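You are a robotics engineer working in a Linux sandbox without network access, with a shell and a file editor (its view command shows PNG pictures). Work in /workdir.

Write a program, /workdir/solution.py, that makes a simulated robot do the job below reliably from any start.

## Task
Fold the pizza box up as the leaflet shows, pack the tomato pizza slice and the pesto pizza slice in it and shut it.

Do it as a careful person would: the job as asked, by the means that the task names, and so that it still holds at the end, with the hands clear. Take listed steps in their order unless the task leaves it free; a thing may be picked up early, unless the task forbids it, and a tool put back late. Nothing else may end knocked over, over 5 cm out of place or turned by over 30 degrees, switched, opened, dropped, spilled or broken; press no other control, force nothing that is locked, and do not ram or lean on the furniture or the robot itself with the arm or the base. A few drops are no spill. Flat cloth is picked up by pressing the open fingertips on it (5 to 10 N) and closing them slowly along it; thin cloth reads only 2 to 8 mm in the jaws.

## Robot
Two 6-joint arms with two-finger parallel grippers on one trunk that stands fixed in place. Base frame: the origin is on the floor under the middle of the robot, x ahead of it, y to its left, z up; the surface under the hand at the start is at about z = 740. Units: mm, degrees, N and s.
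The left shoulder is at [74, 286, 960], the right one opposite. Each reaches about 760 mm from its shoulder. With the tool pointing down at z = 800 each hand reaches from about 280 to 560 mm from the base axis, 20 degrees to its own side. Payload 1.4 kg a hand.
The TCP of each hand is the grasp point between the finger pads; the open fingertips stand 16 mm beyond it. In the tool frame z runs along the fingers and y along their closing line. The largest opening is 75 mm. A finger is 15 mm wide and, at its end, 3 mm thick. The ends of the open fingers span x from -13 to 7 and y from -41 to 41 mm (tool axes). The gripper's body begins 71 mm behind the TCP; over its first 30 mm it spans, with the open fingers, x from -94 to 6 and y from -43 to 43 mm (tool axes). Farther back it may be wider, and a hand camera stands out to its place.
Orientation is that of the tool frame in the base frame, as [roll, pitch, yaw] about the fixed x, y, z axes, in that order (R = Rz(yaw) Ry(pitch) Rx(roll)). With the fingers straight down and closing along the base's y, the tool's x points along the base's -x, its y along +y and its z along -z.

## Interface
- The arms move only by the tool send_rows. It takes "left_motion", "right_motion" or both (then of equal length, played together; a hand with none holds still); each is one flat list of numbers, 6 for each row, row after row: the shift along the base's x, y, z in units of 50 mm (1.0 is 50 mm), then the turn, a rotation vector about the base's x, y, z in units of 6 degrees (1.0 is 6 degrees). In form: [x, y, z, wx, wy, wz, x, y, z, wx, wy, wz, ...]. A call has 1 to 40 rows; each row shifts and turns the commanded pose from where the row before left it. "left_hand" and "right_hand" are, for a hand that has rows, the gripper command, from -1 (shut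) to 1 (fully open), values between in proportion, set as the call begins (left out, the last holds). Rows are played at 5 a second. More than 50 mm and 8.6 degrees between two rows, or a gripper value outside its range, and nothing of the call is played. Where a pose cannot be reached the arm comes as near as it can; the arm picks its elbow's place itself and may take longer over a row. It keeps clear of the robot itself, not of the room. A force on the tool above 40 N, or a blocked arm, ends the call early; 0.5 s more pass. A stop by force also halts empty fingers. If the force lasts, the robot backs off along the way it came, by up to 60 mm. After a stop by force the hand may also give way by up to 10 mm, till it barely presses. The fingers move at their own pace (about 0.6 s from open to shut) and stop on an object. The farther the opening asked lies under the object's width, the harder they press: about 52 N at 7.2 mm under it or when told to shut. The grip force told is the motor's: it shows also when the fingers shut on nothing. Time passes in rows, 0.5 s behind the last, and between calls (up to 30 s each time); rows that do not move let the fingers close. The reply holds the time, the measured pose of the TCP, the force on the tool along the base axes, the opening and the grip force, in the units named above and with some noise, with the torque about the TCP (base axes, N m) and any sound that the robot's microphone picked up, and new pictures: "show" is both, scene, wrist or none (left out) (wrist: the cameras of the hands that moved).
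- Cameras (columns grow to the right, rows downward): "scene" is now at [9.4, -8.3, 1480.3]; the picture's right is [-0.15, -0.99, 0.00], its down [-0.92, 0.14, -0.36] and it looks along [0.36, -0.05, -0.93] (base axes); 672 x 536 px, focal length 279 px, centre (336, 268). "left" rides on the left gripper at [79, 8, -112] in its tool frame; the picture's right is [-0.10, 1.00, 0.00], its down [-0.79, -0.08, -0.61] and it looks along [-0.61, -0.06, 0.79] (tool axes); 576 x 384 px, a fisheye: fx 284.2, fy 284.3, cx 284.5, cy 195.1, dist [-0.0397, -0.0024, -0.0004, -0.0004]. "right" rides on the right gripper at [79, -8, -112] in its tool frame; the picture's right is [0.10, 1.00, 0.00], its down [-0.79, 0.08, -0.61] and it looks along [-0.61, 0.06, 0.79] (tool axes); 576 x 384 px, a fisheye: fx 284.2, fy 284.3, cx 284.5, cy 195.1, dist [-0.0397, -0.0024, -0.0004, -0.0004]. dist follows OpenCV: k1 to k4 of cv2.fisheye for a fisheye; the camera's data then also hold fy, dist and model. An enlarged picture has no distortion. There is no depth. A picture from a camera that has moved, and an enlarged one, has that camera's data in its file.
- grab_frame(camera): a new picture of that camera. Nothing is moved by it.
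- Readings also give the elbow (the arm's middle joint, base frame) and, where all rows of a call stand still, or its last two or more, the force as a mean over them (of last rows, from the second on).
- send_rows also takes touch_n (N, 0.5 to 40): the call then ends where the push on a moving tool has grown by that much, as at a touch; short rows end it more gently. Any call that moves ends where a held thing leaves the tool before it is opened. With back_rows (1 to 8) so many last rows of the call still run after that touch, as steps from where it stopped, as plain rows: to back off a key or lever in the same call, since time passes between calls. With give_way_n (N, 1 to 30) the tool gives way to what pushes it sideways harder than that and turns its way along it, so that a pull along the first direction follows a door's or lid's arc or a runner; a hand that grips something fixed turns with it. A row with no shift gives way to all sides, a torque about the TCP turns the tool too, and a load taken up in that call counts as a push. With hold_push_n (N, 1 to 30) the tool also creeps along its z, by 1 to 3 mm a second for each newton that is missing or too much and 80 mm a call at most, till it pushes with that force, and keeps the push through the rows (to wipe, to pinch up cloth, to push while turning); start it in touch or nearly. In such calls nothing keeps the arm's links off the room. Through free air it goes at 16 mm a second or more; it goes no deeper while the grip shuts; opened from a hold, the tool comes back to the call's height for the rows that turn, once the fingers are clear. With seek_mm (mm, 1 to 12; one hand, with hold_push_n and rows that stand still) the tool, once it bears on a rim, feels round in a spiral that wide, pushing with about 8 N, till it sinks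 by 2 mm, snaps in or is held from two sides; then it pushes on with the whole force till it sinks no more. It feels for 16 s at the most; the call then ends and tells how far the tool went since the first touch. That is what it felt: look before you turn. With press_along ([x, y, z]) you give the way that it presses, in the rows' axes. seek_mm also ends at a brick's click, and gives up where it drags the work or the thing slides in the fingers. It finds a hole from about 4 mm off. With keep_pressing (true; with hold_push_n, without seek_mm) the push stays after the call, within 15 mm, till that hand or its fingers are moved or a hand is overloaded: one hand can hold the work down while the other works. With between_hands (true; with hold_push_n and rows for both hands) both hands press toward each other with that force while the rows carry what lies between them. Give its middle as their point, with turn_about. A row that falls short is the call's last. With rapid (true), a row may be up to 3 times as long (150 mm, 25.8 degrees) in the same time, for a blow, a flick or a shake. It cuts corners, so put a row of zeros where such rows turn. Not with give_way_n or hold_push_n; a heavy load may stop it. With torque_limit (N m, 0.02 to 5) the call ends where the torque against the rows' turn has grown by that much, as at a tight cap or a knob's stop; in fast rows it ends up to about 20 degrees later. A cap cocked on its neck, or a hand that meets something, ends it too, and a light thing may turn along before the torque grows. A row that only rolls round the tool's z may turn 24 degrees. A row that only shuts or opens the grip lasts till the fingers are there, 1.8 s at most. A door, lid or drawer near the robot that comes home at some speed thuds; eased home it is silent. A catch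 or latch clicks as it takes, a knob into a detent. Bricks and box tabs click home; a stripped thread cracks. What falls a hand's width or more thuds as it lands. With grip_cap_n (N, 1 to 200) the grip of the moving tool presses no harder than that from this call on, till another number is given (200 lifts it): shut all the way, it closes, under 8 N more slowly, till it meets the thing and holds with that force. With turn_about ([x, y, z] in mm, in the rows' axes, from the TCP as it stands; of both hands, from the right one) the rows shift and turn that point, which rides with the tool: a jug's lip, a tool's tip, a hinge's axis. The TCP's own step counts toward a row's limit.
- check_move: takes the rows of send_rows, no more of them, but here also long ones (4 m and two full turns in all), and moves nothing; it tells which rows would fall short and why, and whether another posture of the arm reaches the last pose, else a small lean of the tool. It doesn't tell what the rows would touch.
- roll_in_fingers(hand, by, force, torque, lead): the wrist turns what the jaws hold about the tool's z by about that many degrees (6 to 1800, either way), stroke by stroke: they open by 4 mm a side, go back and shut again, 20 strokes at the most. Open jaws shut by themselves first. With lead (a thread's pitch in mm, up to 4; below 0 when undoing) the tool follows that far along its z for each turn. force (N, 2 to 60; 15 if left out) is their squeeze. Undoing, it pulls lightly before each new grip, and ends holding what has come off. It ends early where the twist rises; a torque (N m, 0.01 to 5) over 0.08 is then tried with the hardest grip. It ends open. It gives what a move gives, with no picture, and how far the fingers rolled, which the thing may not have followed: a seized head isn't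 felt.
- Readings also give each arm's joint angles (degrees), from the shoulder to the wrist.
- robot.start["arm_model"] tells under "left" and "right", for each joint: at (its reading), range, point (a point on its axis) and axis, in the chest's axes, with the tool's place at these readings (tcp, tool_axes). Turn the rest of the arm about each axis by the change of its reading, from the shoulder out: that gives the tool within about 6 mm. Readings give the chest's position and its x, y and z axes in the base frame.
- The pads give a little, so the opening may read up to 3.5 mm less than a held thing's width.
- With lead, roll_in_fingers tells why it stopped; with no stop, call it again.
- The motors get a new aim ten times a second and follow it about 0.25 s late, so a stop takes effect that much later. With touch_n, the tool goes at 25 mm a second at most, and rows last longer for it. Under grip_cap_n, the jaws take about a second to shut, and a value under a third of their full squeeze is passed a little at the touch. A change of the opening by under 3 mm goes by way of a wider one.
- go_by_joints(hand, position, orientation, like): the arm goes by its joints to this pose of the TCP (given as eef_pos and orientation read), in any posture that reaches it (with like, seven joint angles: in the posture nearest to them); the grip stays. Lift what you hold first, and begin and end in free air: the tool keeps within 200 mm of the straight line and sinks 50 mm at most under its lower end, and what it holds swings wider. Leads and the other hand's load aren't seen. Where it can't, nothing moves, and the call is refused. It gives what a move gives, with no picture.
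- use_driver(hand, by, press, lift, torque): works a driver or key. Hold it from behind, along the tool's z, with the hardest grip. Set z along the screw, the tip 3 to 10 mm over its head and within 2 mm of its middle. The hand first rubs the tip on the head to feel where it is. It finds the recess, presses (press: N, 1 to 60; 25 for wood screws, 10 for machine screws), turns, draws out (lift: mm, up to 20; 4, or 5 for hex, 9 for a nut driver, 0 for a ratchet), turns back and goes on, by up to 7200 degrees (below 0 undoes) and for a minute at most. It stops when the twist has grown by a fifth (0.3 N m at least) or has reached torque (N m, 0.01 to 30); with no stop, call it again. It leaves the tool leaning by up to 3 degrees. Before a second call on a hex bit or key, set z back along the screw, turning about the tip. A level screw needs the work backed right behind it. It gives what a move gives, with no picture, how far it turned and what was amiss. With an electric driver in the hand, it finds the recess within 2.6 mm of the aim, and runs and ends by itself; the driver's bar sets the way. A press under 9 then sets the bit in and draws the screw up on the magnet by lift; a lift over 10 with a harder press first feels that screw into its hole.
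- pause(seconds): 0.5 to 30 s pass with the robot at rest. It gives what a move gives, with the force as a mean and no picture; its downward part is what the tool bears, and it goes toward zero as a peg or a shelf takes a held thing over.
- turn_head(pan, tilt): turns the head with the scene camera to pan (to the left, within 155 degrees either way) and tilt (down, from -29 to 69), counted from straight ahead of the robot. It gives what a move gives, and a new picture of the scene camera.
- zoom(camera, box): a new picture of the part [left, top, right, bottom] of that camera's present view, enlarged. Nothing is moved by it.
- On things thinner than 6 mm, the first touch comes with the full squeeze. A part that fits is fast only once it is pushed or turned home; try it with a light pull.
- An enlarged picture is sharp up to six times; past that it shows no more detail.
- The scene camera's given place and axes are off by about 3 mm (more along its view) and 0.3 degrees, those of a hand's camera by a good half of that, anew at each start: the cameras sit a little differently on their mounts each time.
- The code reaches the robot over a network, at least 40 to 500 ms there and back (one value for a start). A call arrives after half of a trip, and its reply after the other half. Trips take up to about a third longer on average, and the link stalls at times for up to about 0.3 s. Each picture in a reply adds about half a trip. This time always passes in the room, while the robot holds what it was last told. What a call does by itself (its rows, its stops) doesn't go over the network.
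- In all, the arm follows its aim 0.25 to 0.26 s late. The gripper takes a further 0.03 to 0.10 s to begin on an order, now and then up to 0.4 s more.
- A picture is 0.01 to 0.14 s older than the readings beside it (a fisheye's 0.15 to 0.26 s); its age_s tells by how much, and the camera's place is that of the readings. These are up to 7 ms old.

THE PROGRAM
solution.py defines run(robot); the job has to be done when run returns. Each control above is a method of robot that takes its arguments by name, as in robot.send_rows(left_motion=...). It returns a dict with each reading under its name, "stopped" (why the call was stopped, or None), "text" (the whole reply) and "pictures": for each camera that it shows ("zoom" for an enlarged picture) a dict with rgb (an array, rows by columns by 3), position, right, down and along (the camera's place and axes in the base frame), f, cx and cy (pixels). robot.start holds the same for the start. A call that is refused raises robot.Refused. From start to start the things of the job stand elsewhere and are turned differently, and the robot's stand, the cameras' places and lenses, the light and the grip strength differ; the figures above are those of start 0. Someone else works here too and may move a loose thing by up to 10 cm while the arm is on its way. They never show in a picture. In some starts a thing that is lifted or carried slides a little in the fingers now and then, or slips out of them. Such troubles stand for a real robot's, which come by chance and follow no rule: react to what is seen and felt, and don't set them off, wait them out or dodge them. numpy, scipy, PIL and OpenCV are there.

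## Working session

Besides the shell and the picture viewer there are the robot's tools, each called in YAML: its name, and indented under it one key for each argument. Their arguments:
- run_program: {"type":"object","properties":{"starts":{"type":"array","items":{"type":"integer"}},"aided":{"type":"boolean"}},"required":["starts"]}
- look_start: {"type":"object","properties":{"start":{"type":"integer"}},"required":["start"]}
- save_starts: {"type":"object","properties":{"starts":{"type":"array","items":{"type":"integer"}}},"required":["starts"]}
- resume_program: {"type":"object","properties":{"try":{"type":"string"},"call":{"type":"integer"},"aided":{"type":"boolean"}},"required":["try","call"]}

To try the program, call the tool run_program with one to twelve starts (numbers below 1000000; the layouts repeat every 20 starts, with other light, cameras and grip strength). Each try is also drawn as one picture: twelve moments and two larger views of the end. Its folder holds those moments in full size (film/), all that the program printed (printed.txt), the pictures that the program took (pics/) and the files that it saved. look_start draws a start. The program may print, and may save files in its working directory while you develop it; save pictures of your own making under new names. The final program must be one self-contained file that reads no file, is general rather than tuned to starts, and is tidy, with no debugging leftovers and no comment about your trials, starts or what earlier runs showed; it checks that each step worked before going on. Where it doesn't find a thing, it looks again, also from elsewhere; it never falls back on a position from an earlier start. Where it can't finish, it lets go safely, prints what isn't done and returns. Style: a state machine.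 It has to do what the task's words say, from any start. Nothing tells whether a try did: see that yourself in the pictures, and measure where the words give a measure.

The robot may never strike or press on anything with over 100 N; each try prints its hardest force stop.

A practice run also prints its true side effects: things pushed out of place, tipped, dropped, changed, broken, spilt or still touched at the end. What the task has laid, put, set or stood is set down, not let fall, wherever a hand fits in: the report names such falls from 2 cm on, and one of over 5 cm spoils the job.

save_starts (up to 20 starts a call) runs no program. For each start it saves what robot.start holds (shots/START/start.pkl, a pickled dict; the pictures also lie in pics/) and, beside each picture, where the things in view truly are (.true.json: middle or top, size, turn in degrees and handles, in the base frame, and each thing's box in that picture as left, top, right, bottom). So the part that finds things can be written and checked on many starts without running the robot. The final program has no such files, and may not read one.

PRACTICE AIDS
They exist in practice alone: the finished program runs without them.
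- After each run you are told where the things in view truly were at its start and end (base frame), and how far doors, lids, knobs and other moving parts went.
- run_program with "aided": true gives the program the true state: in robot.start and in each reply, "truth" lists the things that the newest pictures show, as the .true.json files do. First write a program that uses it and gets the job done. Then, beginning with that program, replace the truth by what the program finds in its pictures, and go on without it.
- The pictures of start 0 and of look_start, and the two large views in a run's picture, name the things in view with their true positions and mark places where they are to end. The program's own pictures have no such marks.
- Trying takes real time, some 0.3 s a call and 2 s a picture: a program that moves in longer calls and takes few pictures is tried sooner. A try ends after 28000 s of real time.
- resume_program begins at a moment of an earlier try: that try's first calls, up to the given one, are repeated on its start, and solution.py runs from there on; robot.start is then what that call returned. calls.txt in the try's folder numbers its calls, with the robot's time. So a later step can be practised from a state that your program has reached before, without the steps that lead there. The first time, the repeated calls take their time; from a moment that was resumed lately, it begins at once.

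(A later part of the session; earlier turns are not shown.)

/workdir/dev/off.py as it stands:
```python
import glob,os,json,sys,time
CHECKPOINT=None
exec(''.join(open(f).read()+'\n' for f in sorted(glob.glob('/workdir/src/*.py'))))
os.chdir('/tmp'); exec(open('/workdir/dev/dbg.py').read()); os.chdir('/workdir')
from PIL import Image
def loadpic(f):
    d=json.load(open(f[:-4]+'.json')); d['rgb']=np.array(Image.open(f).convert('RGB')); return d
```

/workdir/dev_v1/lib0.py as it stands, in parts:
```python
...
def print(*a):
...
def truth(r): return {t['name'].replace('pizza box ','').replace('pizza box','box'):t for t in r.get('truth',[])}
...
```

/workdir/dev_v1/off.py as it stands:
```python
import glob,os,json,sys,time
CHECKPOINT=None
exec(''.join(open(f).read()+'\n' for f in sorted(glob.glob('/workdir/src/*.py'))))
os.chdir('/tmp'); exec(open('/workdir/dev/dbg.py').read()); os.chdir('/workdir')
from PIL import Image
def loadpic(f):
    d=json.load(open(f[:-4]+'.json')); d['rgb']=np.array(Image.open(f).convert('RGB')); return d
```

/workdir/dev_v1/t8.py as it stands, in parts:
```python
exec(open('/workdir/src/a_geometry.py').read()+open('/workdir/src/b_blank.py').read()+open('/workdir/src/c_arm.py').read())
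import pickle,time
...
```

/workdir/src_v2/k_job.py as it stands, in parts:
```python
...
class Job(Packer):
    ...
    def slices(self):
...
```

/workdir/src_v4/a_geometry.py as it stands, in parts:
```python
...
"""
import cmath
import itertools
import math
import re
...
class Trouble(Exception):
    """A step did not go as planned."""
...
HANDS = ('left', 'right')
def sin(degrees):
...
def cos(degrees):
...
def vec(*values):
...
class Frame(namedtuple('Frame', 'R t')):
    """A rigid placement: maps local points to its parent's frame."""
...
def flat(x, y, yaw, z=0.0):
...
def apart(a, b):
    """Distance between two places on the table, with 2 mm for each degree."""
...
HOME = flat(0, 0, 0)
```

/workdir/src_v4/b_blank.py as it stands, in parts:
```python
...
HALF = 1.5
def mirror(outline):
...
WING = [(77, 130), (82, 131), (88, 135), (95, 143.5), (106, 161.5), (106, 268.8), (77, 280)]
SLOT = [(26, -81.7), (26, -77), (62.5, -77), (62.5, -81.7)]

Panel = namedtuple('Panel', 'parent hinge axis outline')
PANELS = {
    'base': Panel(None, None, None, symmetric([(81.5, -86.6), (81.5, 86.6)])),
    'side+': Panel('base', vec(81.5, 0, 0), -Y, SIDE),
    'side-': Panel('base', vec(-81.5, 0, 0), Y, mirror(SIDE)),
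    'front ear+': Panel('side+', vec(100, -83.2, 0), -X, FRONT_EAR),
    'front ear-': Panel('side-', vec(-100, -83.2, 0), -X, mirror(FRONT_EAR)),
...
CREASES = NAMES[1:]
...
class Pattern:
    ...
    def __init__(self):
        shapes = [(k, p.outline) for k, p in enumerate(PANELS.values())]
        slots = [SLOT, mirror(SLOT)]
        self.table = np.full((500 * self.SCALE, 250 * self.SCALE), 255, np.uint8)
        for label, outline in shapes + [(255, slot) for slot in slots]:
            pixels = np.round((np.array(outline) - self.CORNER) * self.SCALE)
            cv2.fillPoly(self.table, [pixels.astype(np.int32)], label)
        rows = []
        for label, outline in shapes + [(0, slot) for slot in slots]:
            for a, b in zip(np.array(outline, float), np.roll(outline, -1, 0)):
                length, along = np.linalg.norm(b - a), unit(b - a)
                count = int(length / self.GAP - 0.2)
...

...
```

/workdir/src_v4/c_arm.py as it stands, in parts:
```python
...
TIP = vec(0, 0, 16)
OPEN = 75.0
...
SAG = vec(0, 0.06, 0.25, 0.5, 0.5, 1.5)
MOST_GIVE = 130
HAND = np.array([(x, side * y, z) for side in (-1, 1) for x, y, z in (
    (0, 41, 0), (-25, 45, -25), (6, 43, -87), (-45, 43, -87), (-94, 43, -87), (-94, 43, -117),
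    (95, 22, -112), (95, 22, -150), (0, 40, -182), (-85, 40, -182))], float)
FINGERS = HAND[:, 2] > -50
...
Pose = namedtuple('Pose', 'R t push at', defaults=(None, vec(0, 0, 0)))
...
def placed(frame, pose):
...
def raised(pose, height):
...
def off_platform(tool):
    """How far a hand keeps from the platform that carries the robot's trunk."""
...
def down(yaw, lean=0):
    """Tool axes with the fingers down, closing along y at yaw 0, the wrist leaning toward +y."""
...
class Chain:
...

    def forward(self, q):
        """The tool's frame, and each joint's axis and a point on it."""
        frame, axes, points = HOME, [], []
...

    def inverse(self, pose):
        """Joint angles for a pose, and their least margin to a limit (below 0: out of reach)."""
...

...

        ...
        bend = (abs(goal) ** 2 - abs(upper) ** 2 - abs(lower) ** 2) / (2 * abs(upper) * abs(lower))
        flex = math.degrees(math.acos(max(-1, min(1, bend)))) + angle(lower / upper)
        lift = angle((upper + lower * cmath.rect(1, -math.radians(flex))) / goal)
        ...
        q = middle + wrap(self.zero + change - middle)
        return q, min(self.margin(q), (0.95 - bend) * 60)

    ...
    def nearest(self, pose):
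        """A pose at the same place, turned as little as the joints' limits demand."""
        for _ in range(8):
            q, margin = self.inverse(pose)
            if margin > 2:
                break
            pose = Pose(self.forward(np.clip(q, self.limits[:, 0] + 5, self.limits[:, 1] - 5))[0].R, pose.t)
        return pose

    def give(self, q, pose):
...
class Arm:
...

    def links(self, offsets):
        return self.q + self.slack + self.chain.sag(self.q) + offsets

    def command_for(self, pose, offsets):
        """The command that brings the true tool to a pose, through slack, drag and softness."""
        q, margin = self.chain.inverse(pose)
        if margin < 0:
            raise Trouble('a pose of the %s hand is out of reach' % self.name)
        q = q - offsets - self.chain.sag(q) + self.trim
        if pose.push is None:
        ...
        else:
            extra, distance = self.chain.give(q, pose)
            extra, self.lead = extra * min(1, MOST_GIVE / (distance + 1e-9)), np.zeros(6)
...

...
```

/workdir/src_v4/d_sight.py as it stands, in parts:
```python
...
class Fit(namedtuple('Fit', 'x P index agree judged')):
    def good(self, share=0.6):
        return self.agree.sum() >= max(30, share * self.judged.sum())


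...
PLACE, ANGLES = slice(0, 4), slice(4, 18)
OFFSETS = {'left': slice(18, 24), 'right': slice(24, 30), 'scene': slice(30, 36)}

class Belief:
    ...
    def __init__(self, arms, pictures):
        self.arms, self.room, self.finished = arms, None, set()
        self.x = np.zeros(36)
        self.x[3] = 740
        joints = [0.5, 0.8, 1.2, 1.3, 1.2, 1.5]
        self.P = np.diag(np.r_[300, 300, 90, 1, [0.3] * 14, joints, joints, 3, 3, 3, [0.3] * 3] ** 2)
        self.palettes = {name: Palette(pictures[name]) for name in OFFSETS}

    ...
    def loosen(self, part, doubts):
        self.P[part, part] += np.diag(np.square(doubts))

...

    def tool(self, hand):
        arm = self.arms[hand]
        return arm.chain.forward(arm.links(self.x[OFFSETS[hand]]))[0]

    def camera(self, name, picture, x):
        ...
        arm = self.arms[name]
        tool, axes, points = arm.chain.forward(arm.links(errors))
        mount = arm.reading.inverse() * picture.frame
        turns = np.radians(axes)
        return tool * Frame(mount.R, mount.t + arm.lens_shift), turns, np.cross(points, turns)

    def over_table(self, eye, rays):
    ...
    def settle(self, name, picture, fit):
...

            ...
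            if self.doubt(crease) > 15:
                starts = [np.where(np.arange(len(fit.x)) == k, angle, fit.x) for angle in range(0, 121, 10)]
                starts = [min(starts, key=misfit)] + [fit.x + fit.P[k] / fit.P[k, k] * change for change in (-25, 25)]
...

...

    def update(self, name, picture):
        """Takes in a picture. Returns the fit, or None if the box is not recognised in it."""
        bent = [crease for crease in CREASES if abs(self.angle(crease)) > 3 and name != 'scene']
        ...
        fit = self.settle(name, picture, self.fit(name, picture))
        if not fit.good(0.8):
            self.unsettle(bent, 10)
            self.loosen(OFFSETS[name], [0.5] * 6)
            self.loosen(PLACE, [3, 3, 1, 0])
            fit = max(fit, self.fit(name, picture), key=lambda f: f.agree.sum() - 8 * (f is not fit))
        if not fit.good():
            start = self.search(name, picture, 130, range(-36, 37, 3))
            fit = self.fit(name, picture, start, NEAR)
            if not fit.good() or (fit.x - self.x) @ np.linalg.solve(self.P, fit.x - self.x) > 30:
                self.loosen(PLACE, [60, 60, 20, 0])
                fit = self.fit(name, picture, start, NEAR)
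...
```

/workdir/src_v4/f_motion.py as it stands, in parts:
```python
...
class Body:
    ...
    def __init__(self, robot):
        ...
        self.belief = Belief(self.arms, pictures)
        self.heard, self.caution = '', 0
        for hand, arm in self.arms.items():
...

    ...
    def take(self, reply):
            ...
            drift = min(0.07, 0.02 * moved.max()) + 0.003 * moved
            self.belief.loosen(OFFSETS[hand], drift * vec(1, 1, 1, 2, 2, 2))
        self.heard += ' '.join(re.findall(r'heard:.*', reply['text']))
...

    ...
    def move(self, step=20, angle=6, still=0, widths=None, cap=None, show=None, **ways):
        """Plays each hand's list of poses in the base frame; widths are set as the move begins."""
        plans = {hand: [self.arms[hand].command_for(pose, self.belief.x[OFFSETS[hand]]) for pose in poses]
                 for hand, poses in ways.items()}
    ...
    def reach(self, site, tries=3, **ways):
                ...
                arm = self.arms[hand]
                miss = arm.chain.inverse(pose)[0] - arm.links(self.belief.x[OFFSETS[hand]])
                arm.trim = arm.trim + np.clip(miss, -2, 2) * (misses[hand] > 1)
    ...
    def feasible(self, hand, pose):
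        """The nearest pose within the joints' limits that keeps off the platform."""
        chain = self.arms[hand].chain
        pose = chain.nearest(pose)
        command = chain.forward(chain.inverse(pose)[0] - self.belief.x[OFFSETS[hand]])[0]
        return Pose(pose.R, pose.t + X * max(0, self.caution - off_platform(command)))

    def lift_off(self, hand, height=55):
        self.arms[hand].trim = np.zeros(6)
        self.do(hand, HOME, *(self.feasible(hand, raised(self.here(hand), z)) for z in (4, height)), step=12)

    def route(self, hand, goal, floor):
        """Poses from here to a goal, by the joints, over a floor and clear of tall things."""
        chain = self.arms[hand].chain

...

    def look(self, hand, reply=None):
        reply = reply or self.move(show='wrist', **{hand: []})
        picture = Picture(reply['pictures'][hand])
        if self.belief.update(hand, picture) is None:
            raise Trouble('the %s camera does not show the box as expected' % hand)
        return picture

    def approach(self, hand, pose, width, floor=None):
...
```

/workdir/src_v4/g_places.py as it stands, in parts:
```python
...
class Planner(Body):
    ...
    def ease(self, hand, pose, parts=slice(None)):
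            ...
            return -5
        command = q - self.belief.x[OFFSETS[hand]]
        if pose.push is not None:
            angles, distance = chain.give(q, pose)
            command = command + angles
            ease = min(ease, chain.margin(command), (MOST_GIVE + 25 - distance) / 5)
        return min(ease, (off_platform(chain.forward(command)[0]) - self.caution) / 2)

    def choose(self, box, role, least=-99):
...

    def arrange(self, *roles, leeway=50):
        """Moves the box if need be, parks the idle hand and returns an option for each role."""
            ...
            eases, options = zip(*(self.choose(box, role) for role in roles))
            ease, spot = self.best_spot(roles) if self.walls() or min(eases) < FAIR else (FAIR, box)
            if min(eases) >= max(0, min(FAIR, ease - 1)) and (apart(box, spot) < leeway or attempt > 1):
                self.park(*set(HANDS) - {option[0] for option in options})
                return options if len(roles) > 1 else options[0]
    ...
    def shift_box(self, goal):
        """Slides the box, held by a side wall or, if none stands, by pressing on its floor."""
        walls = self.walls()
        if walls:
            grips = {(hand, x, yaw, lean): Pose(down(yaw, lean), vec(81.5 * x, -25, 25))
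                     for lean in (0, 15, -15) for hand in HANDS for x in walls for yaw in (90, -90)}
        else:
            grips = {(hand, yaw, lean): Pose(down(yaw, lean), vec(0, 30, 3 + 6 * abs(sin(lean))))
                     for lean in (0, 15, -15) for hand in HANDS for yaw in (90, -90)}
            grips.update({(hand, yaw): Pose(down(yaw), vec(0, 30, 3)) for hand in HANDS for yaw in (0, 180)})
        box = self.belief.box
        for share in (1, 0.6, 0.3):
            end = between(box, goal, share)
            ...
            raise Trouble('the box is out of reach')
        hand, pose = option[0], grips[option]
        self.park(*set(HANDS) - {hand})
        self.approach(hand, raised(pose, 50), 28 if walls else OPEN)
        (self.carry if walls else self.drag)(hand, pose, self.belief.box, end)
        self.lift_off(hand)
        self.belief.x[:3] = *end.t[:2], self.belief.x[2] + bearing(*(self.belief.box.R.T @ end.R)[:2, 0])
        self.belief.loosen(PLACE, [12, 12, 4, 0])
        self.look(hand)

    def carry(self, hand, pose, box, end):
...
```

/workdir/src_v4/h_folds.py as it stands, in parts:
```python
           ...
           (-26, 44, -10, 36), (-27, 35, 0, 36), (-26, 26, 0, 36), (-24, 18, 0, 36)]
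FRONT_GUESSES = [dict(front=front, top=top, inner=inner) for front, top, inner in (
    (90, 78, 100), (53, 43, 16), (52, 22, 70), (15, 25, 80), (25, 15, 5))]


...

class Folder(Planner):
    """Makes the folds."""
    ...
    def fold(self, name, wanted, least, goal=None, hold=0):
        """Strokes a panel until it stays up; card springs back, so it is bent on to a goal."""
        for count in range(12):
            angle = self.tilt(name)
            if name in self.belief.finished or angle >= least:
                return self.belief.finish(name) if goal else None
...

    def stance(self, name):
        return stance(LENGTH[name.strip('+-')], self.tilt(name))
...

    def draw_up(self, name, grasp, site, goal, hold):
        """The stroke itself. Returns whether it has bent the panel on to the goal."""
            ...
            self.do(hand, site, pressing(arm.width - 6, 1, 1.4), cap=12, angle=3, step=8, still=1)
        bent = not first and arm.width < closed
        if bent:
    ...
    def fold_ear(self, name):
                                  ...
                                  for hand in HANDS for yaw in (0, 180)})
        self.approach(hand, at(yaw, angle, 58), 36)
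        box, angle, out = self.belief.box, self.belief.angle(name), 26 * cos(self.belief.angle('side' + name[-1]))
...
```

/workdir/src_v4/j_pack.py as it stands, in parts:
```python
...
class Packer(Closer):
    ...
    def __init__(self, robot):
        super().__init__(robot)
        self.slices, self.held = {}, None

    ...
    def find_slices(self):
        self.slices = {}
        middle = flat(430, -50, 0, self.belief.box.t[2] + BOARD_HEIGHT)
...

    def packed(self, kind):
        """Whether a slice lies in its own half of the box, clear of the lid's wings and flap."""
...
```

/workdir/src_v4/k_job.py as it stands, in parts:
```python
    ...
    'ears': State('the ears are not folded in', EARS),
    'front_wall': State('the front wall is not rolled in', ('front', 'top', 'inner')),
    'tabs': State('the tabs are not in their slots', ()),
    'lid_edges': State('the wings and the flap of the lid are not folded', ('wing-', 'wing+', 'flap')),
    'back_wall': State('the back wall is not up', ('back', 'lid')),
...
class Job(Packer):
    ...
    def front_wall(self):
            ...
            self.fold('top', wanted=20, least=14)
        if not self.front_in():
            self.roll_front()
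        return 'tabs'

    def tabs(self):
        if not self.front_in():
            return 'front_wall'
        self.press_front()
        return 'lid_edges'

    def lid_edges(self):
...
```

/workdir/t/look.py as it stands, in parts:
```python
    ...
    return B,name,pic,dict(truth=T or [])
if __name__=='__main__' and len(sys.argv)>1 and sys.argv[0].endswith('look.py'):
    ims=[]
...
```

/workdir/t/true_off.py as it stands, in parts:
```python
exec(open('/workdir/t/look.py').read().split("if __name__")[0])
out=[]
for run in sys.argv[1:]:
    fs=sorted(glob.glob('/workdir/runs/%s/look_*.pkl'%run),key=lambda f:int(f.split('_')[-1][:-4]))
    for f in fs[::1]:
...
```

```bash
cd /workdir; cat > /tmp/e1.py <<'E'
import re
def sub(f,a,b,n=1):
    p='/workdir/src/'+f; s=open(p).read(); assert s.count(a)>=1,(f,a); assert n==0 or s.count(a)==n,(f,a,s.count(a)); open(p,'w').write(s.replace(a,b))
E
cat > /tmp/e2.py <<'E'
exec(open('/tmp/e1.py').read())
sub('a_geometry.py','import cmath\n','import cmath\nimport copy\n')
sub('a_geometry.py','import itertools\n','')
# slots out of the pattern
sub('b_blank.py',"SLOT = [(26, -81.7), (26, -77), (62.5, -77), (62.5, -81.7)]\n","")
sub('b_blank.py',"""        shapes = [(k, p.outline) for k, p in enumerate(PANELS.values())]
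        slots = [SLOT, mirror(SLOT)]
        self.table = np.full((500 * self.SCALE, 250 * self.SCALE), 255, np.uint8)
        for label, outline in shapes + [(255, slot) for slot in slots]:
            pixels = np.round((np.array(outline) - self.CORNER) * self.SCALE)
            cv2.fillPoly(self.table, [pixels.astype(np.int32)], label)
        rows = []
        for label, outline in shapes + [(0, slot) for slot in slots]:
            for a, b in zip(np.array(outline, float), np.roll(outline, -1, 0)):
""","""        self.table = np.full((500 * self.SCALE, 250 * self.SCALE), 255, np.uint8)
        rows = []
        for label, panel in enumerate(PANELS.values()):
            outline = np.array(panel.outline, float)
            cv2.fillPoly(self.table, [np.round((outline - self.CORNER) * self.SCALE).astype(np.int32)], label)
            for a, b in zip(outline, np.roll(outline, -1, 0)):
""")
# arm
sub('c_arm.py',"MOST_GIVE = 130\n","MOST_GIVE = 130\nUSUAL = vec(0, 20, 95, 65, 90, 0)\nERRORS = vec(0.45, 0.7, 0.8, 3, 1.3, 2.6, 2.5, 2.5, 2.5)\n")
sub('c_arm.py','''    def forward(self, q):
''','''    def usual_errors(self):
        """Mean and covariance of the joints' zero errors and of a shift that offsets them in the usual posture."""
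        tool, axes, points = self.forward(USUAL)
        spread = np.eye(9)
        spread[6:, :6] = -np.radians(np.cross(axes, tool(-TIP) - points)).T
        return np.r_[np.zeros(6), spread[6:, :6] @ self.sag(USUAL) - 1.5 * Z], spread * ERRORS ** 2 @ spread.T

    def corrected(self, errors):
        """The arm as it truly is, given its errors."""
        chain, shift = copy.copy(self), errors[6:]
        chain.zero, chain.points, chain.wrist = self.zero - errors[:6], self.points + shift, self.wrist + shift
        chain.tool = Frame(self.tool.R, self.tool.t + shift)
        return chain

    def forward(self, q):
''')
sub('c_arm.py',"math.acos(max(-1, min(1, bend)))","math.acos(max(-1, min(0.95, bend)))")
sub('c_arm.py','''        """A pose at the same place, turned as little as the joints' limits demand."""
        for _ in range(8):
            q, margin = self.inverse(pose)
            if margin > 2:
                break
            pose = Pose(self.forward(np.clip(q, self.limits[:, 0] + 5, self.limits[:, 1] - 5))[0].R, pose.t)
        return pose
''','''        """A pose turned as little as the joints' limits demand, and moved only if that is not enough."""
        for _ in range(8):
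            q, margin = self.inverse(pose)
            if margin > 2:
                return pose
            tool = self.forward(np.clip(q, *(self.limits + (5, -5)).T))[0]
            pose = Pose(tool.R, pose.t)
        return Pose(*tool)
''')
sub('c_arm.py',"min(self.margin(q), (0.95 - bend) * 60)","min(self.margin(q), (0.96 - bend) * 60)")
sub('c_arm.py','''    def links(self, offsets):
        return self.q + self.slack + self.chain.sag(self.q) + offsets

    def command_for(self, pose, offsets):
        """The command that brings the true tool to a pose, through slack, drag and softness."""
        q, margin = self.chain.inverse(pose)
''','''    def links(self):
        return self.q + self.slack + self.chain.sag(self.q)

    def command_for(self, pose, true_chain):
        """The command that brings the true tool to a pose, through slack, drag and softness."""
        q, margin = true_chain.inverse(pose)
''')
sub('c_arm.py',"q = q - offsets - self.chain.sag(q) + self.trim","q = q - self.chain.sag(q) + self.trim")
sub('c_arm.py',"extra, distance = self.chain.give(q, pose)","extra, distance = true_chain.give(q, pose)")
# belief
sub('d_sight.py',"OFFSETS = {'left': slice(18, 24), 'right': slice(24, 30), 'scene': slice(30, 36)}","OFFSETS = {'left': slice(18, 27), 'right': slice(27, 36), 'scene': slice(36, 42)}")
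sub('d_sight.py','''        self.x = np.zeros(36)
        self.x[3] = 740
        joints = [0.5, 0.8, 1.2, 1.3, 1.2, 1.5]
        self.P = np.diag(np.r_[300, 300, 90, 1, [0.3] * 14, joints, joints, 3, 3, 3, [0.3] * 3] ** 2)
''','''        self.x = np.r_[0, 0, 0, 740, np.zeros(38)]
        self.P = np.diag(np.r_[300, 300, 90, 1, [0.3] * 14, [0] * 18, [3] * 3, [0.3] * 3] ** 2)
        for hand, arm in arms.items():
            self.x[OFFSETS[hand]], self.P[OFFSETS[hand], OFFSETS[hand]] = arm.chain.usual_errors()
''')
sub('d_sight.py',"self.P[part, part] += np.diag(np.square(doubts))","self.P[part, part] += np.eye(part.stop - part.start) * np.square(doubts)")
sub('d_sight.py','''    def tool(self, hand):
        arm = self.arms[hand]
        return arm.chain.forward(arm.links(self.x[OFFSETS[hand]]))[0]
''','''    def chain(self, hand):
        return self.arms[hand].chain.corrected(self.x[OFFSETS[hand]])

    def tool(self, hand):
        return self.chain(hand).forward(self.arms[hand].links())[0]
''')
sub('d_sight.py','''        tool, axes, points = arm.chain.forward(arm.links(errors))
        mount = arm.reading.inverse() * picture.frame
        turns = np.radians(axes)
        return tool * Frame(mount.R, mount.t + arm.lens_shift), turns, np.cross(points, turns)
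''','''        tool, axes, points = arm.chain.corrected(errors).forward(arm.links())
        mount = arm.reading.inverse() * picture.frame
        turns = np.r_[np.radians(axes), np.zeros((3, 3))]
        return tool * Frame(mount.R, mount.t + arm.lens_shift), turns, np.r_[np.cross(points, turns[:6]), np.eye(3)]
''')
sub('d_sight.py',"for angle in range(0, 121, 10)]","for angle in range(-30 * ('ear' in crease), 121, 10)]")
sub('d_sight.py','''    def update(self, name, picture):
        """Takes in a picture. Returns the fit, or None if the box is not recognised in it."""''','''    def update(self, name, picture, share=0.65):
        """Takes in a picture. Returns the fit, or None if less than a share of the box's outline is found in it."""''')
sub('d_sight.py',"if not fit.good(0.8):","if not fit.good(0.88):")
sub('d_sight.py',"self.loosen(OFFSETS[name], [0.5] * 6)","self.loosen(OFFSETS[name], 0.5)")
sub('d_sight.py','''        if not fit.good():
            start = self.search(name, picture, 130, range(-36, 37, 3))
            fit = self.fit(name, picture, start, NEAR)
            if not fit.good() or (fit.x - self.x) @ np.linalg.solve(self.P, fit.x - self.x) > 30:
''','''        if not fit.good(share):
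            start = self.search(name, picture, 130, range(-36, 37, 3))
            fit = self.fit(name, picture, start, NEAR)
            if not fit.good(share) or (fit.x - self.x) @ np.linalg.solve(self.P, fit.x - self.x) > 30:
''')
sub('d_sight.py','''        if not fit.good():
            return None''','''        if not fit.good(share):
            return None''')
sub('d_sight.py',"def good(self, share=0.6):","def good(self, share):")
# motion
sub('f_motion.py',"self.heard, self.caution = '', 0","self.heard, self.caution, self.held = '', 0, None")
sub('j_pack.py',"self.slices, self.held = {}, None","self.slices = {}")
sub('f_motion.py',"drift * vec(1, 1, 1, 2, 2, 2))","np.r_[drift * vec(1, 1, 1, 2, 2, 2), 0, 0, 0])")
sub('f_motion.py',"command_for(pose, self.belief.x[OFFSETS[hand]])","command_for(pose, self.belief.chain(hand))")
sub('f_motion.py',"miss = arm.chain.inverse(pose)[0] - arm.links(self.belief.x[OFFSETS[hand]])","miss = self.belief.chain(hand).inverse(pose)[0] - arm.links()")
sub('f_motion.py','''        chain = self.arms[hand].chain
        pose = chain.nearest(pose)
        command = chain.forward(chain.inverse(pose)[0] - self.belief.x[OFFSETS[hand]])[0]
        return Pose(pose.R, pose.t + X * max(0, self.caution - off_platform(command)))
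''','''        chain = self.belief.chain(hand)
        pose = chain.nearest(pose)
        command = self.arms[hand].chain.forward(chain.inverse(pose)[0])[0]
        return chain.nearest(Pose(pose.R, pose.t + X * max(0, self.caution - off_platform(command))))
''')
sub('f_motion.py','''tall things."""
        chain = self.arms[hand].chain''','''tall things."""
        chain = self.belief.chain(hand)''')
sub('f_motion.py','''    def look(self, hand, reply=None):
        reply = reply or self.move(show='wrist', **{hand: []})
        picture = Picture(reply['pictures'][hand])
        if self.belief.update(hand, picture) is None:
            raise Trouble('the %s camera does not show the box as expected' % hand)
        return picture
''','''    def snap(self, hand, rise=0):
        """A reply with a hand's picture, taken where the hand is or some way higher."""
        way = [self.feasible(hand, raised(self.here(hand), rise))] if rise else []
        return self.do(hand, HOME, *way, still=2 if rise else 0, show='wrist')

    def look(self, hand, reply):
        """Takes in a hand's picture of the box; where that is unclear, an empty hand looks again from higher up."""
        start = self.here(hand)
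        for attempt, share in enumerate([0.6] if self.held else [0.8, 0.72, 0.62]):
            reply = self.snap(hand, 60) if attempt else reply
            if self.belief.update(hand, Picture(reply['pictures'][hand]), share):
                return self.do(hand, HOME, self.feasible(hand, start)) if attempt else None
        raise Trouble('the %s camera does not show the box as expected' % hand)

    def rise(self, hand, **options):
        """Lifts a hand off the box, to where its camera sees most of it."""
        self.arms[hand].trim, here = np.zeros(6), self.here(hand)
        heights = 4, 14, 50, max(60, self.belief.box.t[2] + 110 - here.t[2])
        return self.do(hand, HOME, *(self.feasible(hand, raised(here, z)) for z in heights),
                       still=2, show='wrist', **options)
''')
sub('f_motion.py','''    def lift_off(self, hand, height=55):
        self.arms[hand].trim = np.zeros(6)
        self.do(hand, HOME, *(self.feasible(hand, raised(self.here(hand), z)) for z in (4, height)), step=12)
''','''    def lift_off(self, hand, height=55, **options):
        self.arms[hand].trim, here = np.zeros(6), self.here(hand)
        return self.do(hand, HOME, *(self.feasible(hand, raised(here, z)) for z in (4, 14, 28, height)), **options)
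''')
sub('f_motion.py','''        self.arms[hand].trim, here = np.zeros(6), self.here(hand)
        heights = 4, 14, 50, max(60, self.belief.box.t[2] + 110 - here.t[2])
        return self.do(hand, HOME, *(self.feasible(hand, raised(here, z)) for z in heights),
                       still=2, show='wrist', **options)
''','''        return self.lift_off(hand, max(60, self.belief.box.t[2] + 110 - self.here(hand).t[2]), still=2, show='wrist')
''')
sub('f_motion.py',"def rise(self, hand, **options):","def rise(self, hand):")
# places
sub('g_places.py','''        chain = self.arms[hand].chain
        q, ease = chain.inverse(pose)''','''        chain = self.belief.chain(hand)
        q, ease = chain.inverse(pose)''')
sub('g_places.py','''        command = q - self.belief.x[OFFSETS[hand]]
        if pose.push is not None:
            angles, distance = chain.give(q, pose)
            command = command + angles
            ease = min(ease, chain.margin(command), (MOST_GIVE + 25 - distance) / 5)
        return min(ease, (off_platform(chain.forward(command)[0]) - self.caution) / 2)
''','''        if pose.push is not None:
            angles, distance = chain.give(q, pose)
            q = q + angles
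            ease = min(ease, chain.margin(q), (MOST_GIVE + 25 - distance) / 5)
        return min(ease, (off_platform(self.arms[hand].chain.forward(q)[0]) - self.caution) / 2)
''')
E
python3 /tmp/e2.py; grep -n "\.look(" src/*.py | cut -c1-150; grep -n "lift_off" src/*.py | cut -c1-120
```

```text
src/f_motion.py:206:        self.look(hand, self.travel(hand, placed(box, pose), floor, width=width, cap=200, still=2, show='wrist'))
src/g_places.py:108:        self.look(hand)
src/h_folds.py:97:        self.look(hand, self.do(hand, self.belief.box, hover(8), step=12, still=2, show='wrist'))
src/h_folds.py:113:        self.look(hand, reply)
src/h_folds.py:178:        self.look(hand)
src/h_folds.py:217:        self.look(hand, reply)
src/i_lid.py:69:        self.look('left')
src/i_lid.py:122:        self.look('left', reply)
src/j_pack.py:99:                self.look(hold.hand, reply)
src/j_pack.py:139:            self.look(hand, reply)
src/f_motion.py:125:    def lift_off(self, hand, height=55, **options):
src/f_motion.py:201:        return self.lift_off(hand, max(60, self.belief.box.t[2] + 110 - self.here(hand).t[2]), still
src/g_places.py:105:        self.lift_off(hand)
src/h_folds.py:175:        self.lift_off(hand, 50)
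src/h_folds.py:209:        self.lift_off('right', 70)
src/h_folds.py:210:        self.lift_off('left', 70)
src/h_folds.py:240:        self.lift_off(hand, 30)
src/i_lid.py:68:        self.lift_off('right', 70)
src/i_lid.py:109:        self.lift_off('right', 40)
src/j_pack.py:157:        self.lift_off(hand, 70)
src/k_job.py:42:                self.lift_off(hand, 60)
```

```bash
cd /workdir; cat runs/0[5-7]*/log.txt | grep -h "heard" | sed 's/.*heard/heard/; s/[0-9.]\+/N/g' | sort | uniq -c | sort -rn | head; grep -h "heard" runs/071_start{6,7,8,14}/log.txt | cut -c1-150
```

```text
      7 heard: click, click
  NOTE 248 heard: click, click
  NOTE 343 heard: click, click
  NOTE 369 heard: click, click
  NOTE 268 heard: click, click
```

```bash
cd /workdir; cat > /tmp/e3.py <<'E'
exec(open('/tmp/e1.py').read())
sub('f_motion.py',"for z in (4, 14, 28, height)), **options)","for z in heights), **options)")
sub('f_motion.py',"        self.arms[hand].trim, here = np.zeros(6), self.here(hand)\n","        self.arms[hand].trim, here = np.zeros(6), self.here(hand)\n        heights = [z for z in (4, 14, 28) if z < height] + [height]\n")
sub('f_motion.py','''    def snap(self, hand, rise=0):
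        """A reply with a hand's picture, taken where the hand is or some way higher."""
        way = [self.feasible(hand, raised(self.here(hand), rise))] if rise else []
        return self.do(hand, HOME, *way, still=2 if rise else 0, show='wrist')

''','')
sub('f_motion.py',"reply = self.snap(hand, 60) if attempt else reply","reply = self.rise(hand) if attempt else reply")
sub('f_motion.py','''    def rise(self, hand):
        """Lifts a hand off the box, to where its camera sees most of it."""
        return self.lift_off(hand, max(60, self.belief.box.t[2] + 110 - self.here(hand).t[2]), still=2, show='wrist')
''','''    def rise(self, hand, **options):
        """Lifts a hand to where its camera sees most of the box, and takes a picture."""
        height = max(50, self.belief.box.t[2] + 105 - self.here(hand).t[2])
        return self.lift_off(hand, height, still=2, show='wrist', **options)
''')
# places
sub('g_places.py','''            ease, spot = self.best_spot(roles) if self.walls() or min(eases) < FAIR else (FAIR, box)
            if min(eases) >= max(0, min(FAIR, ease - 1)) and (apart(box, spot) < leeway or attempt > 1):
''','''            content = min(eases) >= FAIR and (not self.walls() or apart(box, flat(*HANDY)) < leeway)
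            ease, spot = (FAIR, box) if content else self.best_spot(roles)
            if min(eases) >= max(0, min(FAIR, ease - 1) - attempt) and (apart(box, spot) < leeway or attempt > 1):
''')
sub('g_places.py','''        """Slides the box, held by a side wall or, if none stands, by pressing on its floor."""
        walls = self.walls()
        if walls:
            grips = {(hand, x, yaw, lean): Pose(down(yaw, lean), vec(81.5 * x, -25, 25))
                     for lean in (0, 15, -15) for hand in HANDS for x in walls for yaw in (90, -90)}
        else:
            grips = {(hand, yaw, lean): Pose(down(yaw, lean), vec(0, 30, 3 + 6 * abs(sin(lean))))
                     for lean in (0, 15, -15) for hand in HANDS for yaw in (90, -90)}
            grips.update({(hand, yaw): Pose(down(yaw), vec(0, 30, 3)) for hand in HANDS for yaw in (0, 180)})
        box = self.belief.box
''','''        """Slides the box, held by a side wall or, while it is empty, by pressing on its floor."""
        box = self.belief.box
        grips = {(hand, x, yaw, lean): Pose(down(yaw, lean), vec(81.5 * x, -25, 25))
                 for lean in (0, 15, -15) for hand in HANDS for x in self.walls() for yaw in (90, -90)}
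        if self.empty():
            grips.update({(hand, 0, yaw, lean): Pose(down(yaw, lean), vec(0, 20, 3 + 6 * abs(sin(lean))))
                          for lean in (0, 15, -15) for hand in HANDS for yaw in (90, -90)})
            grips.update({(hand, 0, yaw, 0): Pose(down(yaw), vec(0, 20, 3)) for hand in HANDS for yaw in (0, 180)})
''')
sub('g_places.py','''        hand, pose = option[0], grips[option]
        self.park(*set(HANDS) - {hand})
        self.approach(hand, raised(pose, 50), 28 if walls else OPEN)
        (self.carry if walls else self.drag)(hand, pose, self.belief.box, end)
        self.lift_off(hand)
''','''        (hand, wall, *_), pose = option, grips[option]
        self.park(*set(HANDS) - {hand})
        self.approach(hand, raised(pose, 50), 36 if wall else OPEN)
        (self.carry if wall else self.drag)(hand, pose, self.belief.box, end)
''')
sub('g_places.py','''        self.belief.loosen(PLACE, [12, 12, 4, 0])
        self.look(hand)
''','''        self.belief.loosen(PLACE, [12, 12, 4, 0])
        self.look(hand, self.rise(hand))
''')
sub('g_places.py','''    def arrange(self''','''    def empty(self):
        return True

    def arrange(self''')
sub('j_pack.py','''    def packed(self, kind):''','''    def empty(self):
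        return not any(self.in_box(kind) for kind, place in self.slices.items() if place)

    def packed(self, kind):''')
# folds
sub('h_folds.py','''FRONT_GUESSES = [dict(front=front, top=top, inner=inner) for front, top, inner in (
    (90, 78, 100), (53, 43, 16), (52, 22, 70), (15, 25, 80), (25, 15, 5))]
''','''CATCH = [(-21, 45, -35, 75), (-30, 54, -35, 75), (-39, 64, -35, 75), (-49, 71, -35, 75), (-58, 72, -35, 75),
         (-47, 65, -35, 62), (-37, 57, -35, 49), (-26, 50, -35, 36), (-26, 48, -22, 36)] + ROLL_IN[-4:]
FRONT_GUESSES = [dict(front=front, top=top, inner=inner) for front, top, inner in (
    (90, 78, 100), (53, 43, 16), (52, 55, 64), (34, 80, 98), (25, 15, 5))]
''')
sub('h_folds.py','''class Folder(Planner):''','''def over_front(yaw, lean, z, press=None):
    return Pose(down(yaw, lean), vec(0, -81, z), None if press is None else -Z * press)


def pressing_role(hands, leans):
    return {(hand, yaw, lean): [over_front(yaw, lean, 40, 18), over_front(yaw, lean, 65)]
            for lean in leans for hand in hands for yaw in (90, -90)}


class Folder(Planner):''')
s=open('/workdir/src/h_folds.py').read()
a=s.index("        for count in range(12):"); b=s.index("    def stance(self, name):")
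s=s[:a]+'''        for count in range(16):
            angle = self.tilt(name)
            if name in self.belief.finished or angle >= least - (count > 8) * 4:
                return self.belief.finish(name) if goal else None
            bent = self.stroke(name, goal, hold, (0, 12, -12)[count % 3] * (angle < 10))
            if bent and angle > wanted - 25:
                goal = min(170, goal + min(12, (wanted - self.tilt(name)) / 0.6))
        raise Trouble('the %s does not stay up' % name)

'''+s[b:]
a=s.index("        angle = self.tilt(name)\n        try:"); b=s.index("    def draw_up(")
s=s[:a]+'''        angle, arm = self.tilt(name), self.arms[hand]
        try:
            bent = self.draw_up(name, grasp, self.belief.box * self.crease(name, along), goal, hold)
            over = bent
        except Trouble:
            bent, over = False, goal and angle > 20 and arm.width < 42
            self.do(hand, HOME, self.feasible(hand, self.here(hand)), width=arm.width + 15, cap=200)
        self.lift_off(hand, 14)
        self.belief.loosen(PLACE, [14, 14, 3, 0])
        children = [child for child in CREASES if PANELS[child].parent == name]
        self.belief.unsettle(children, 16 if over and goal > 140 else 8)
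        if name == 'top':
            self.belief.unsettle([name], 5)
        else:
            self.belief.expect(name, max(angle, 0.6 * (goal - 15)) if over else angle + 12, 19)
        self.look(hand, self.rise(hand, width=OPEN))
        return bent

'''+s[b:]
s=s.replace("bent = not first and arm.width < closed","bent = not first and angle > 16 and arm.width < closed")
a=s.index("        self.approach(hand, at(yaw, angle, 58), 36)"); 
s=s[:a]+'''        self.belief.unsettle([name], 16)
        self.approach(hand, at(yaw, angle, 58), 48)
        box, angle, out = self.belief.box, self.belief.angle(name), 26 * cos(self.belief.angle('side' + name[-1]))
        self.do(hand, box, at(yaw, angle, 48, out), at(yaw, angle, 24, out), step=12)
        self.do(hand, box, at(yaw, angle), width=0, still=3)
        if self.arms[hand].width < 0.8:
            raise Trouble('the %s is not in the fingers' % name)
        self.do(hand, box, *(at(yaw, a, push=-Z * 5) for a in np.linspace(angle, goal, 20)[1:]), angle=8.5)
        self.pause(15)
        self.do(hand, box, *(at(yaw, a, push=-Z * 2) for a in np.linspace(goal, 100, 7)[1:]), angle=8.5)
        self.do(hand, HOME, self.here(hand), width=24)
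        self.belief.loosen(PLACE, [10, 10, 3, 0])
        self.belief.expect(name, 87, 16)
        self.look(hand, self.rise(hand))
        if self.belief.angle(name) < 60:
            raise Trouble('the %s does not stay in' % name)
        self.belief.finish(name, 87)

    def roll_front(self):
        """Sweeps the front wall up, rolls its top over the ears and squeezes the inner wall in."""
        middle, crease, arm = flat(0, 35, -90, HALF), self.crease('front'), self.arms['right']
        curled = self.belief.angle('top') + self.belief.angle('inner') > 85
        way = CATCH if curled else [(95, 2, -35, 0), (72, 1, -35, 0)] + ROLL_IN
        holder, grasp, presser = self.arrange(
            {g: [placed(middle, g.astride(0, 0, 20, 0, -Z * 20)), placed(middle, g.astride(0, 0, 20, 70))]
             for g in grasps(['left'], -10, 10)},
            {g: [placed(crease, g.at(*point)) for point in [(-26, 1, 0, 28)] + way[::2]]
             for g in grasps(['right'], -10, 10, -20, 20)},
            pressing_role(['right'], (-10, -20)), leeway=30)
        self.park('right')
        self.approach('left', placed(middle, holder.astride(0, 0, 20, 70)), 0)
        self.press_down('left', self.belief.box * middle, holder.astride(0, 0, 20), 20)
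        self.approach('right', placed(crease, raised(grasp.at(*way[0]), 43)), way[0][3])
        site = self.belief.box * crease
        self.do('right', site, grasp.at(*way[0]), grasp.at(*way[1]), step=8)
        for point in way[2:]:
            push = site.R.T @ arm.pushing() * (1, 0, 1)
            push *= min(1, 14 / np.linalg.norm(push))
            self.do('right', site, grasp.at(*point, push), width=point[3], step=6, angle=4)
        self.do('right', site, grasp.at(-26, 15, 0, 28, -Z * 5), width=28, still=1, step=4)
        self.do('right', site, grasp.at(-26, 1.5, 0, 28, -Z * 8), step=3)
        self.do('right', site, grasp.at(-26, 5, 0, 28, 0 * Z), step=3)
        self.do('right', site, grasp.at(-8, 6, 0, 10, 0 * Z), width=0, still=4, step=3)
        self.do('right', site, grasp.at(-8, 6, 0, 10, -Z), cap=7, still=3)
        self.do('right', site, grasp.at(-8, 1.5, 0, 10, -Z * 18), step=2, still=1)
        self.do('right', site, grasp.at(-10, 4, 0, 16, -Z), width=18, cap=200, still=1)
        self.do('right', HOME, self.here('right'), width=66, still=2)
        self.belief.loosen(PLACE, [4, 4, 1, 0])
        self.check_front('right')
        self.press_front(*presser)
        self.lift_off('left', 70)

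    def check_front(self, hand):
        reply = self.rise(hand)
        self.belief.decide(hand, Picture(reply['pictures'][hand]), FRONT_GUESSES)
        self.look(hand, reply)
        if not self.front_in():
            raise Trouble('the front wall has not stayed rolled in')

    def front_in(self):
        return self.belief.angle('front') > 75 and self.belief.angle('top') + self.belief.angle('inner') > 150

    def press_front(self, hand, *way):
        """Presses on the front wall's top until its tabs click into the slots."""
        self.approach(hand, over_front(*way, 65), 66)
        box = self.belief.box
        self.do(hand, box, over_front(*way, 52), step=8)
        self.reach(box, tries=2, **{hand: [over_front(*way, 44)]})
        for press in (10, 18, 24):
            self.do(hand, box, over_front(*way, 40, press), step=3)
            if press > 10 and self.heard.count('click') > 1:
                break
        self.do(hand, box, over_front(*way, 41, 0), step=6)
        if self.heard.count('click') < 2:
            self.check_front(hand)
            raise Trouble('the tabs have not clicked home')
        self.lift_off(hand, 30)
        for name in ('front', 'top', 'inner', 'side-', 'side+'):
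            self.belief.finish(name, 89)
'''
open('/workdir/src/h_folds.py','w').write(s)
sub('i_lid.py','''        self.lift_off('right', 70)
        self.look('left')''','''        self.lift_off('right', 70)
        self.look('left', self.move(show='wrist', left=[]))''')
sub('k_job.py',"""    'front_wall': State('the front wall is not rolled in', ('front', 'top', 'inner')),
    'tabs': State('the tabs are not in their slots', ()),
""","""    'front_wall': State('the front wall is not rolled in with its tabs home', ('front', 'top', 'inner')),
""")
sub('k_job.py','''        if not self.front_in():
            self.roll_front()
        return 'tabs'

    def tabs(self):
        if not self.front_in():
            return 'front_wall'
        self.press_front()
        return 'lid_edges'
''','''        if self.front_in():
            self.press_front(*self.arrange(pressing_role(HANDS[::-1], (0, -10, 10))))
        else:
            self.roll_front()
        return 'lid_edges'
''')
E
python3 /tmp/e3.py; python3 mk.py dev -; cat t/plan.py | head -40
```

```text
exec(open('/workdir/dev/off.py').read())
class Stop(Exception): pass
class Fake:
    Refused=Stop
for s in map(int,sys.argv[1:]):
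    f=Fake(); f.start=pickle.load(open('/workdir/shots/%d/start.pkl'%s,'rb')); fn='/workdir/runs/067_start%d/v_scene.pkl'%s
    j=Job(f); p=Picture((pickle.load(open(fn,'rb')) if os.path.exists(fn) else f.start)['pictures']['scene']); j.belief.find('scene',p,HANDY); j.belief.room=Room(j.belief,p); B=j.belief; out=[]
    if not os.path.exists(fn): j.room.heights[:70]=np.where(j.room.heights[:70]>45,0,j.room.heights[:70]); j.room.heights[:70,110:]=0
    def arrange(*roles,**k):
        t=time.time(); e=min(j.choose(B.box,r)[0] for r in roles); spot=B.box
        if j.walls() and not(k.get('leeway',0)>99 and e>=FAIR) or e<FAIR: e,spot=j.best_spot(roles)
        o=[j.choose(spot,r)[1] for r in roles]; same=apart(spot,B.box)<1
        out.append('%s:%d%s%s%s'%(tag,e,'' if same else '(%d,%d,%d)'%(*spot.t[:2],round(bearing(*spot.R[:2,0]))),''.join(x[0][0] if x else '-' for x in o)+(str(o[0][2]) if tag in SLICES and o[0] else ''),' %ds'%(time.time()-t) if time.time()-t>3 else '')); B.x[:3]=*spot.t[:2],bearing(*spot.R[:2,0]); raise Stop
    j.arrange=arrange
    def go(t,fn,*a,**after):
        global tag; tag=t
        try: fn(*a)
        except Stop: pass
        except Trouble as e: out.append('%s:%s'%(t,e))
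    for n in sorted(SIDES, key=lambda side: -j.choose(B.box, j.stroke_role(side))[0]): go(n[0]+n[-1],j.stroke,n,148,0,0); B.expect(n,89,1)
    for n in EARS: B.expect(n,-18,1)
    for n in EARS: go(SH(n),j.fold_ear,n); B.expect(n,88,1)
    go('top',j.stroke,'top',None,0,0); go('front',j.roll_front)
    for n in('front','top','inner'): B.expect(n,90,1)
    go('tabs',j.press_front)
    for n in('wing-','wing+','flap'): go(n[0]+n[-1],j.stroke,n,148,0,0); B.expect(n,60 if n=='flap' else 95,1)
    go('back',j.raise_back); B.expect('back',37,1)
    T={t['name']:t for fj in glob.glob('/workdir/shots/%d/pics/*.true.json'%s) for t in (lambda d:d if isinstance(d,list) else [v for v in d.values() if isinstance(v,list)][-1])(json.load(open(fj)))}
    try:
        j.slices={k:flat(*T[k+' pizza slice']['centre'][:2],T[k+' pizza slice']['yaw'],752) for k in SLICES}
        for k in SLICES: go(k,j.choose_hold,k); j.slices[k]=B.box*flat(36,2,90,3)
    except KeyError: pass
    go('shut',j.lower_lid)
    print(s,' '.join(out).replace('(345,100,0)','.'),flush=True)
```

```bash
cd /workdir/t; sed -i "s/    go('tabs',j.press_front)//" plan.py; (python3 plan.py 1 7 13 & python3 plan.py 2 12 18; wait); cat > seq.py <<'E'
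exec(open('/workdir/t/look.py').read().split("if __name__")[0])
for run in sys.argv[1:]:
    N=None
    for f in sorted(glob.glob('/workdir/runs/%s/look_*.pkl'%run),key=lambda f:int(f.split('_')[-1][:-4]))[:5]:
        n=int(f.split('_')[-1][:-4]); B,name,pic,T=replay(run,n); b=truth(T)['box']
        if N is None:
            N=Belief(B.arms,dict(left=pic,right=pic,scene=pic)); N.x[:3]=B.x[:3]; N.P[:3,:3]=B.P[:3,:3]
        N.arms=B.arms; N.palettes=B.palettes; N.room=B.room
        for h in HANDS: N.loosen(OFFSETS[h],[.15,.15,.15,.3,.3,.3,0,0,0])
        t=time.time(); g=N.update(name,pic); print(run,n,name,g and (g.agree.sum(),g.judged.sum()),N.x[:3]-(b['centre'][:2]+[b['yaw']]),N.x[OFFSETS[name]],'%.1f'%(time.time()-t))
E
python3 seq.py 071_start7 071_start1 071_start2
```

```text
1 s-:7l s+:7(390,140,0)l be-:7(390,120,-10)l be+:7l fe-:7(390,140,0)l fe+:7(390,100,-40)l top:7(390,120,-10)l front:7lrr w-:7(390,100,0)l w+:7l fp:7l back:7rl tomato:7r24 pesto:7r12 shut:7rl
2 s-:7l s+:7(345,160,0)l be-:7(345,160,-10)l be+:7(345,160,0)l fe-:7(345,160,10)l fe+:6(300,160,0)r top:7(345,160,0)l front:7(345,160,10)lrr w-:7.l w+:7l fp:7l back:7rl tomato:7r-12 pesto:7(345,100,30)r-24 shut:7(345,100,10)rl
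7 s+:7r s-:7(360,100,0)l be-:7(345,160,-10)l be+:7(330,100,0)l fe-:7(345,120,10)l fe+:7(330,100,0)r top:7.l front:7lrr w-:7l w+:7l fp:7l back:7rl tomato:7r-12 pesto:6r0 shut:7rl
12 s-:7l s+:7.l be-:7(345,100,-10)l be+:7.l fe-:7(345,120,10)l fe+:7.r top:7l front:7lrr w-:7l w+:7l fp:7l back:7rl tomato:7r24 pesto:7r24 shut:7rl
13 s-:7l s+:7.l be-:7(345,100,-10)l be+:7.l fe-:7(345,120,10)l fe+:7.r top:7l front:7lrr w-:7l w+:7l fp:7l back:7rl tomato:7r-12 pesto:7r-12 shut:7rl
18 s-:7l s+:7(390,100,0)l be-:7(390,100,-10)l be+:7(390,100,0)l fe-:7l fe+:7(390,100,-10)r top:7(390,100,0)l front:7(390,100,10)lrr w-:7(390,100,0)l w+:7l fp:7l back:7rl tomato:7r-24 pesto:7r-12 shut:7rl
071_start7 3 scene (np.int64(224), np.int64(225)) [ 2.7  2.5 -0.1] [ 0.   0.2 -0.2 -0.   0.   0. ] 0.1
071_start7 4 right (np.int64(180), np.int64(192)) [ 1.9  1.6 -0.1] [-0.1 -0.2 -0.1 -2.  -0.5 -0.7 -2.9 -0.2  5.7] 0.1
071_start7 6 left (np.int64(170), np.int64(170)) [ 2.   1.1 -0.6] [ -0.2  -0.5  -0.6  -8.3  -0.4   3.1 -30.1   3.3   4.4] 0.7
071_start7 8 right (np.int64(112), np.int64(112)) [ 1.1  0.2 -0.6] [-0.1 -0.3 -0.2 -1.7 -0.4 -0.5 -2.1  0.   4.5] 0.1
071_start7 9 right (np.int64(133), np.int64(133)) [ 0.7 -0.4 -0.6] [-0.1 -0.3 -0.3 -1.5 -0.5 -0.5 -1.8  0.2  3.6] 0.1
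071_start1 3 scene (np.int64(313), np.int64(314)) [ 1.3 -1.2 -0.1] [ 0.1  0.  -1.5 -0.   0.1 -0. ] 0.1
071_start1 4 right (np.int64(281), np.int64(281)) [ 0.8 -0.7 -0.1] [-0.1 -0.  -0.  -0.5 -0.3  0.9  3.7 -1.4  4.1] 0.1
071_start1 6 left (np.int64(256), np.int64(256)) [ 0.5  0.1 -0.1] [ 0.1  0.   0.   1.1 -0.9 -1.9 10.8  0.6  5.3] 0.2
071_start1 7 left (np.int64(128), np.int64(133)) [-0.6  0.1 -0.2] [-0.3 -0.7 -0.6  3.6 -0.8 -2.7 17.1 -0.4 -4.4] 0.1
071_start1 8 left (np.int64(113), np.int64(113)) [-0.4 -0.  -0.2] [-0.3 -0.6 -0.4  3.3 -0.7 -2.5 16.1 -0.7 -2.8] 0.1
071_start2 3 scene (np.int64(312), np.int64(313)) [-1.7  2.8 -0.4] [ 0.1  0.3 -2.8 -0.1  0.1  0. ] 0.1
071_start2 4 right (np.int64(271), np.int64(271)) [ 0.   2.7 -0.3] [  0.   -0.1  -0.3  -3.6   0.7   3.6 -11.8  -0.9   5.4] 0.1
071_start2 6 left (np.int64(220), np.int64(221)) [ 0.7  1.7 -0.3] [-0.  -0.3 -0.3 -3.1  1.7 -0.2 -8.6 -3.4  6.2] 0.1
071_start2 7 left (np.int64(133), np.int64(133)) [ 0.1  1.  -0.3] [-0.1 -0.5 -0.9 -1.5  1.3 -0.7 -5.6 -2.3  0.4] 0.1
071_start2 8 left (np.int64(111), np.int64(111)) [ 0.3  1.  -0.3] [-0.2 -0.4 -0.8 -1.6  1.4 -0.1 -6.5 -2.7  0.9] 0.1
```

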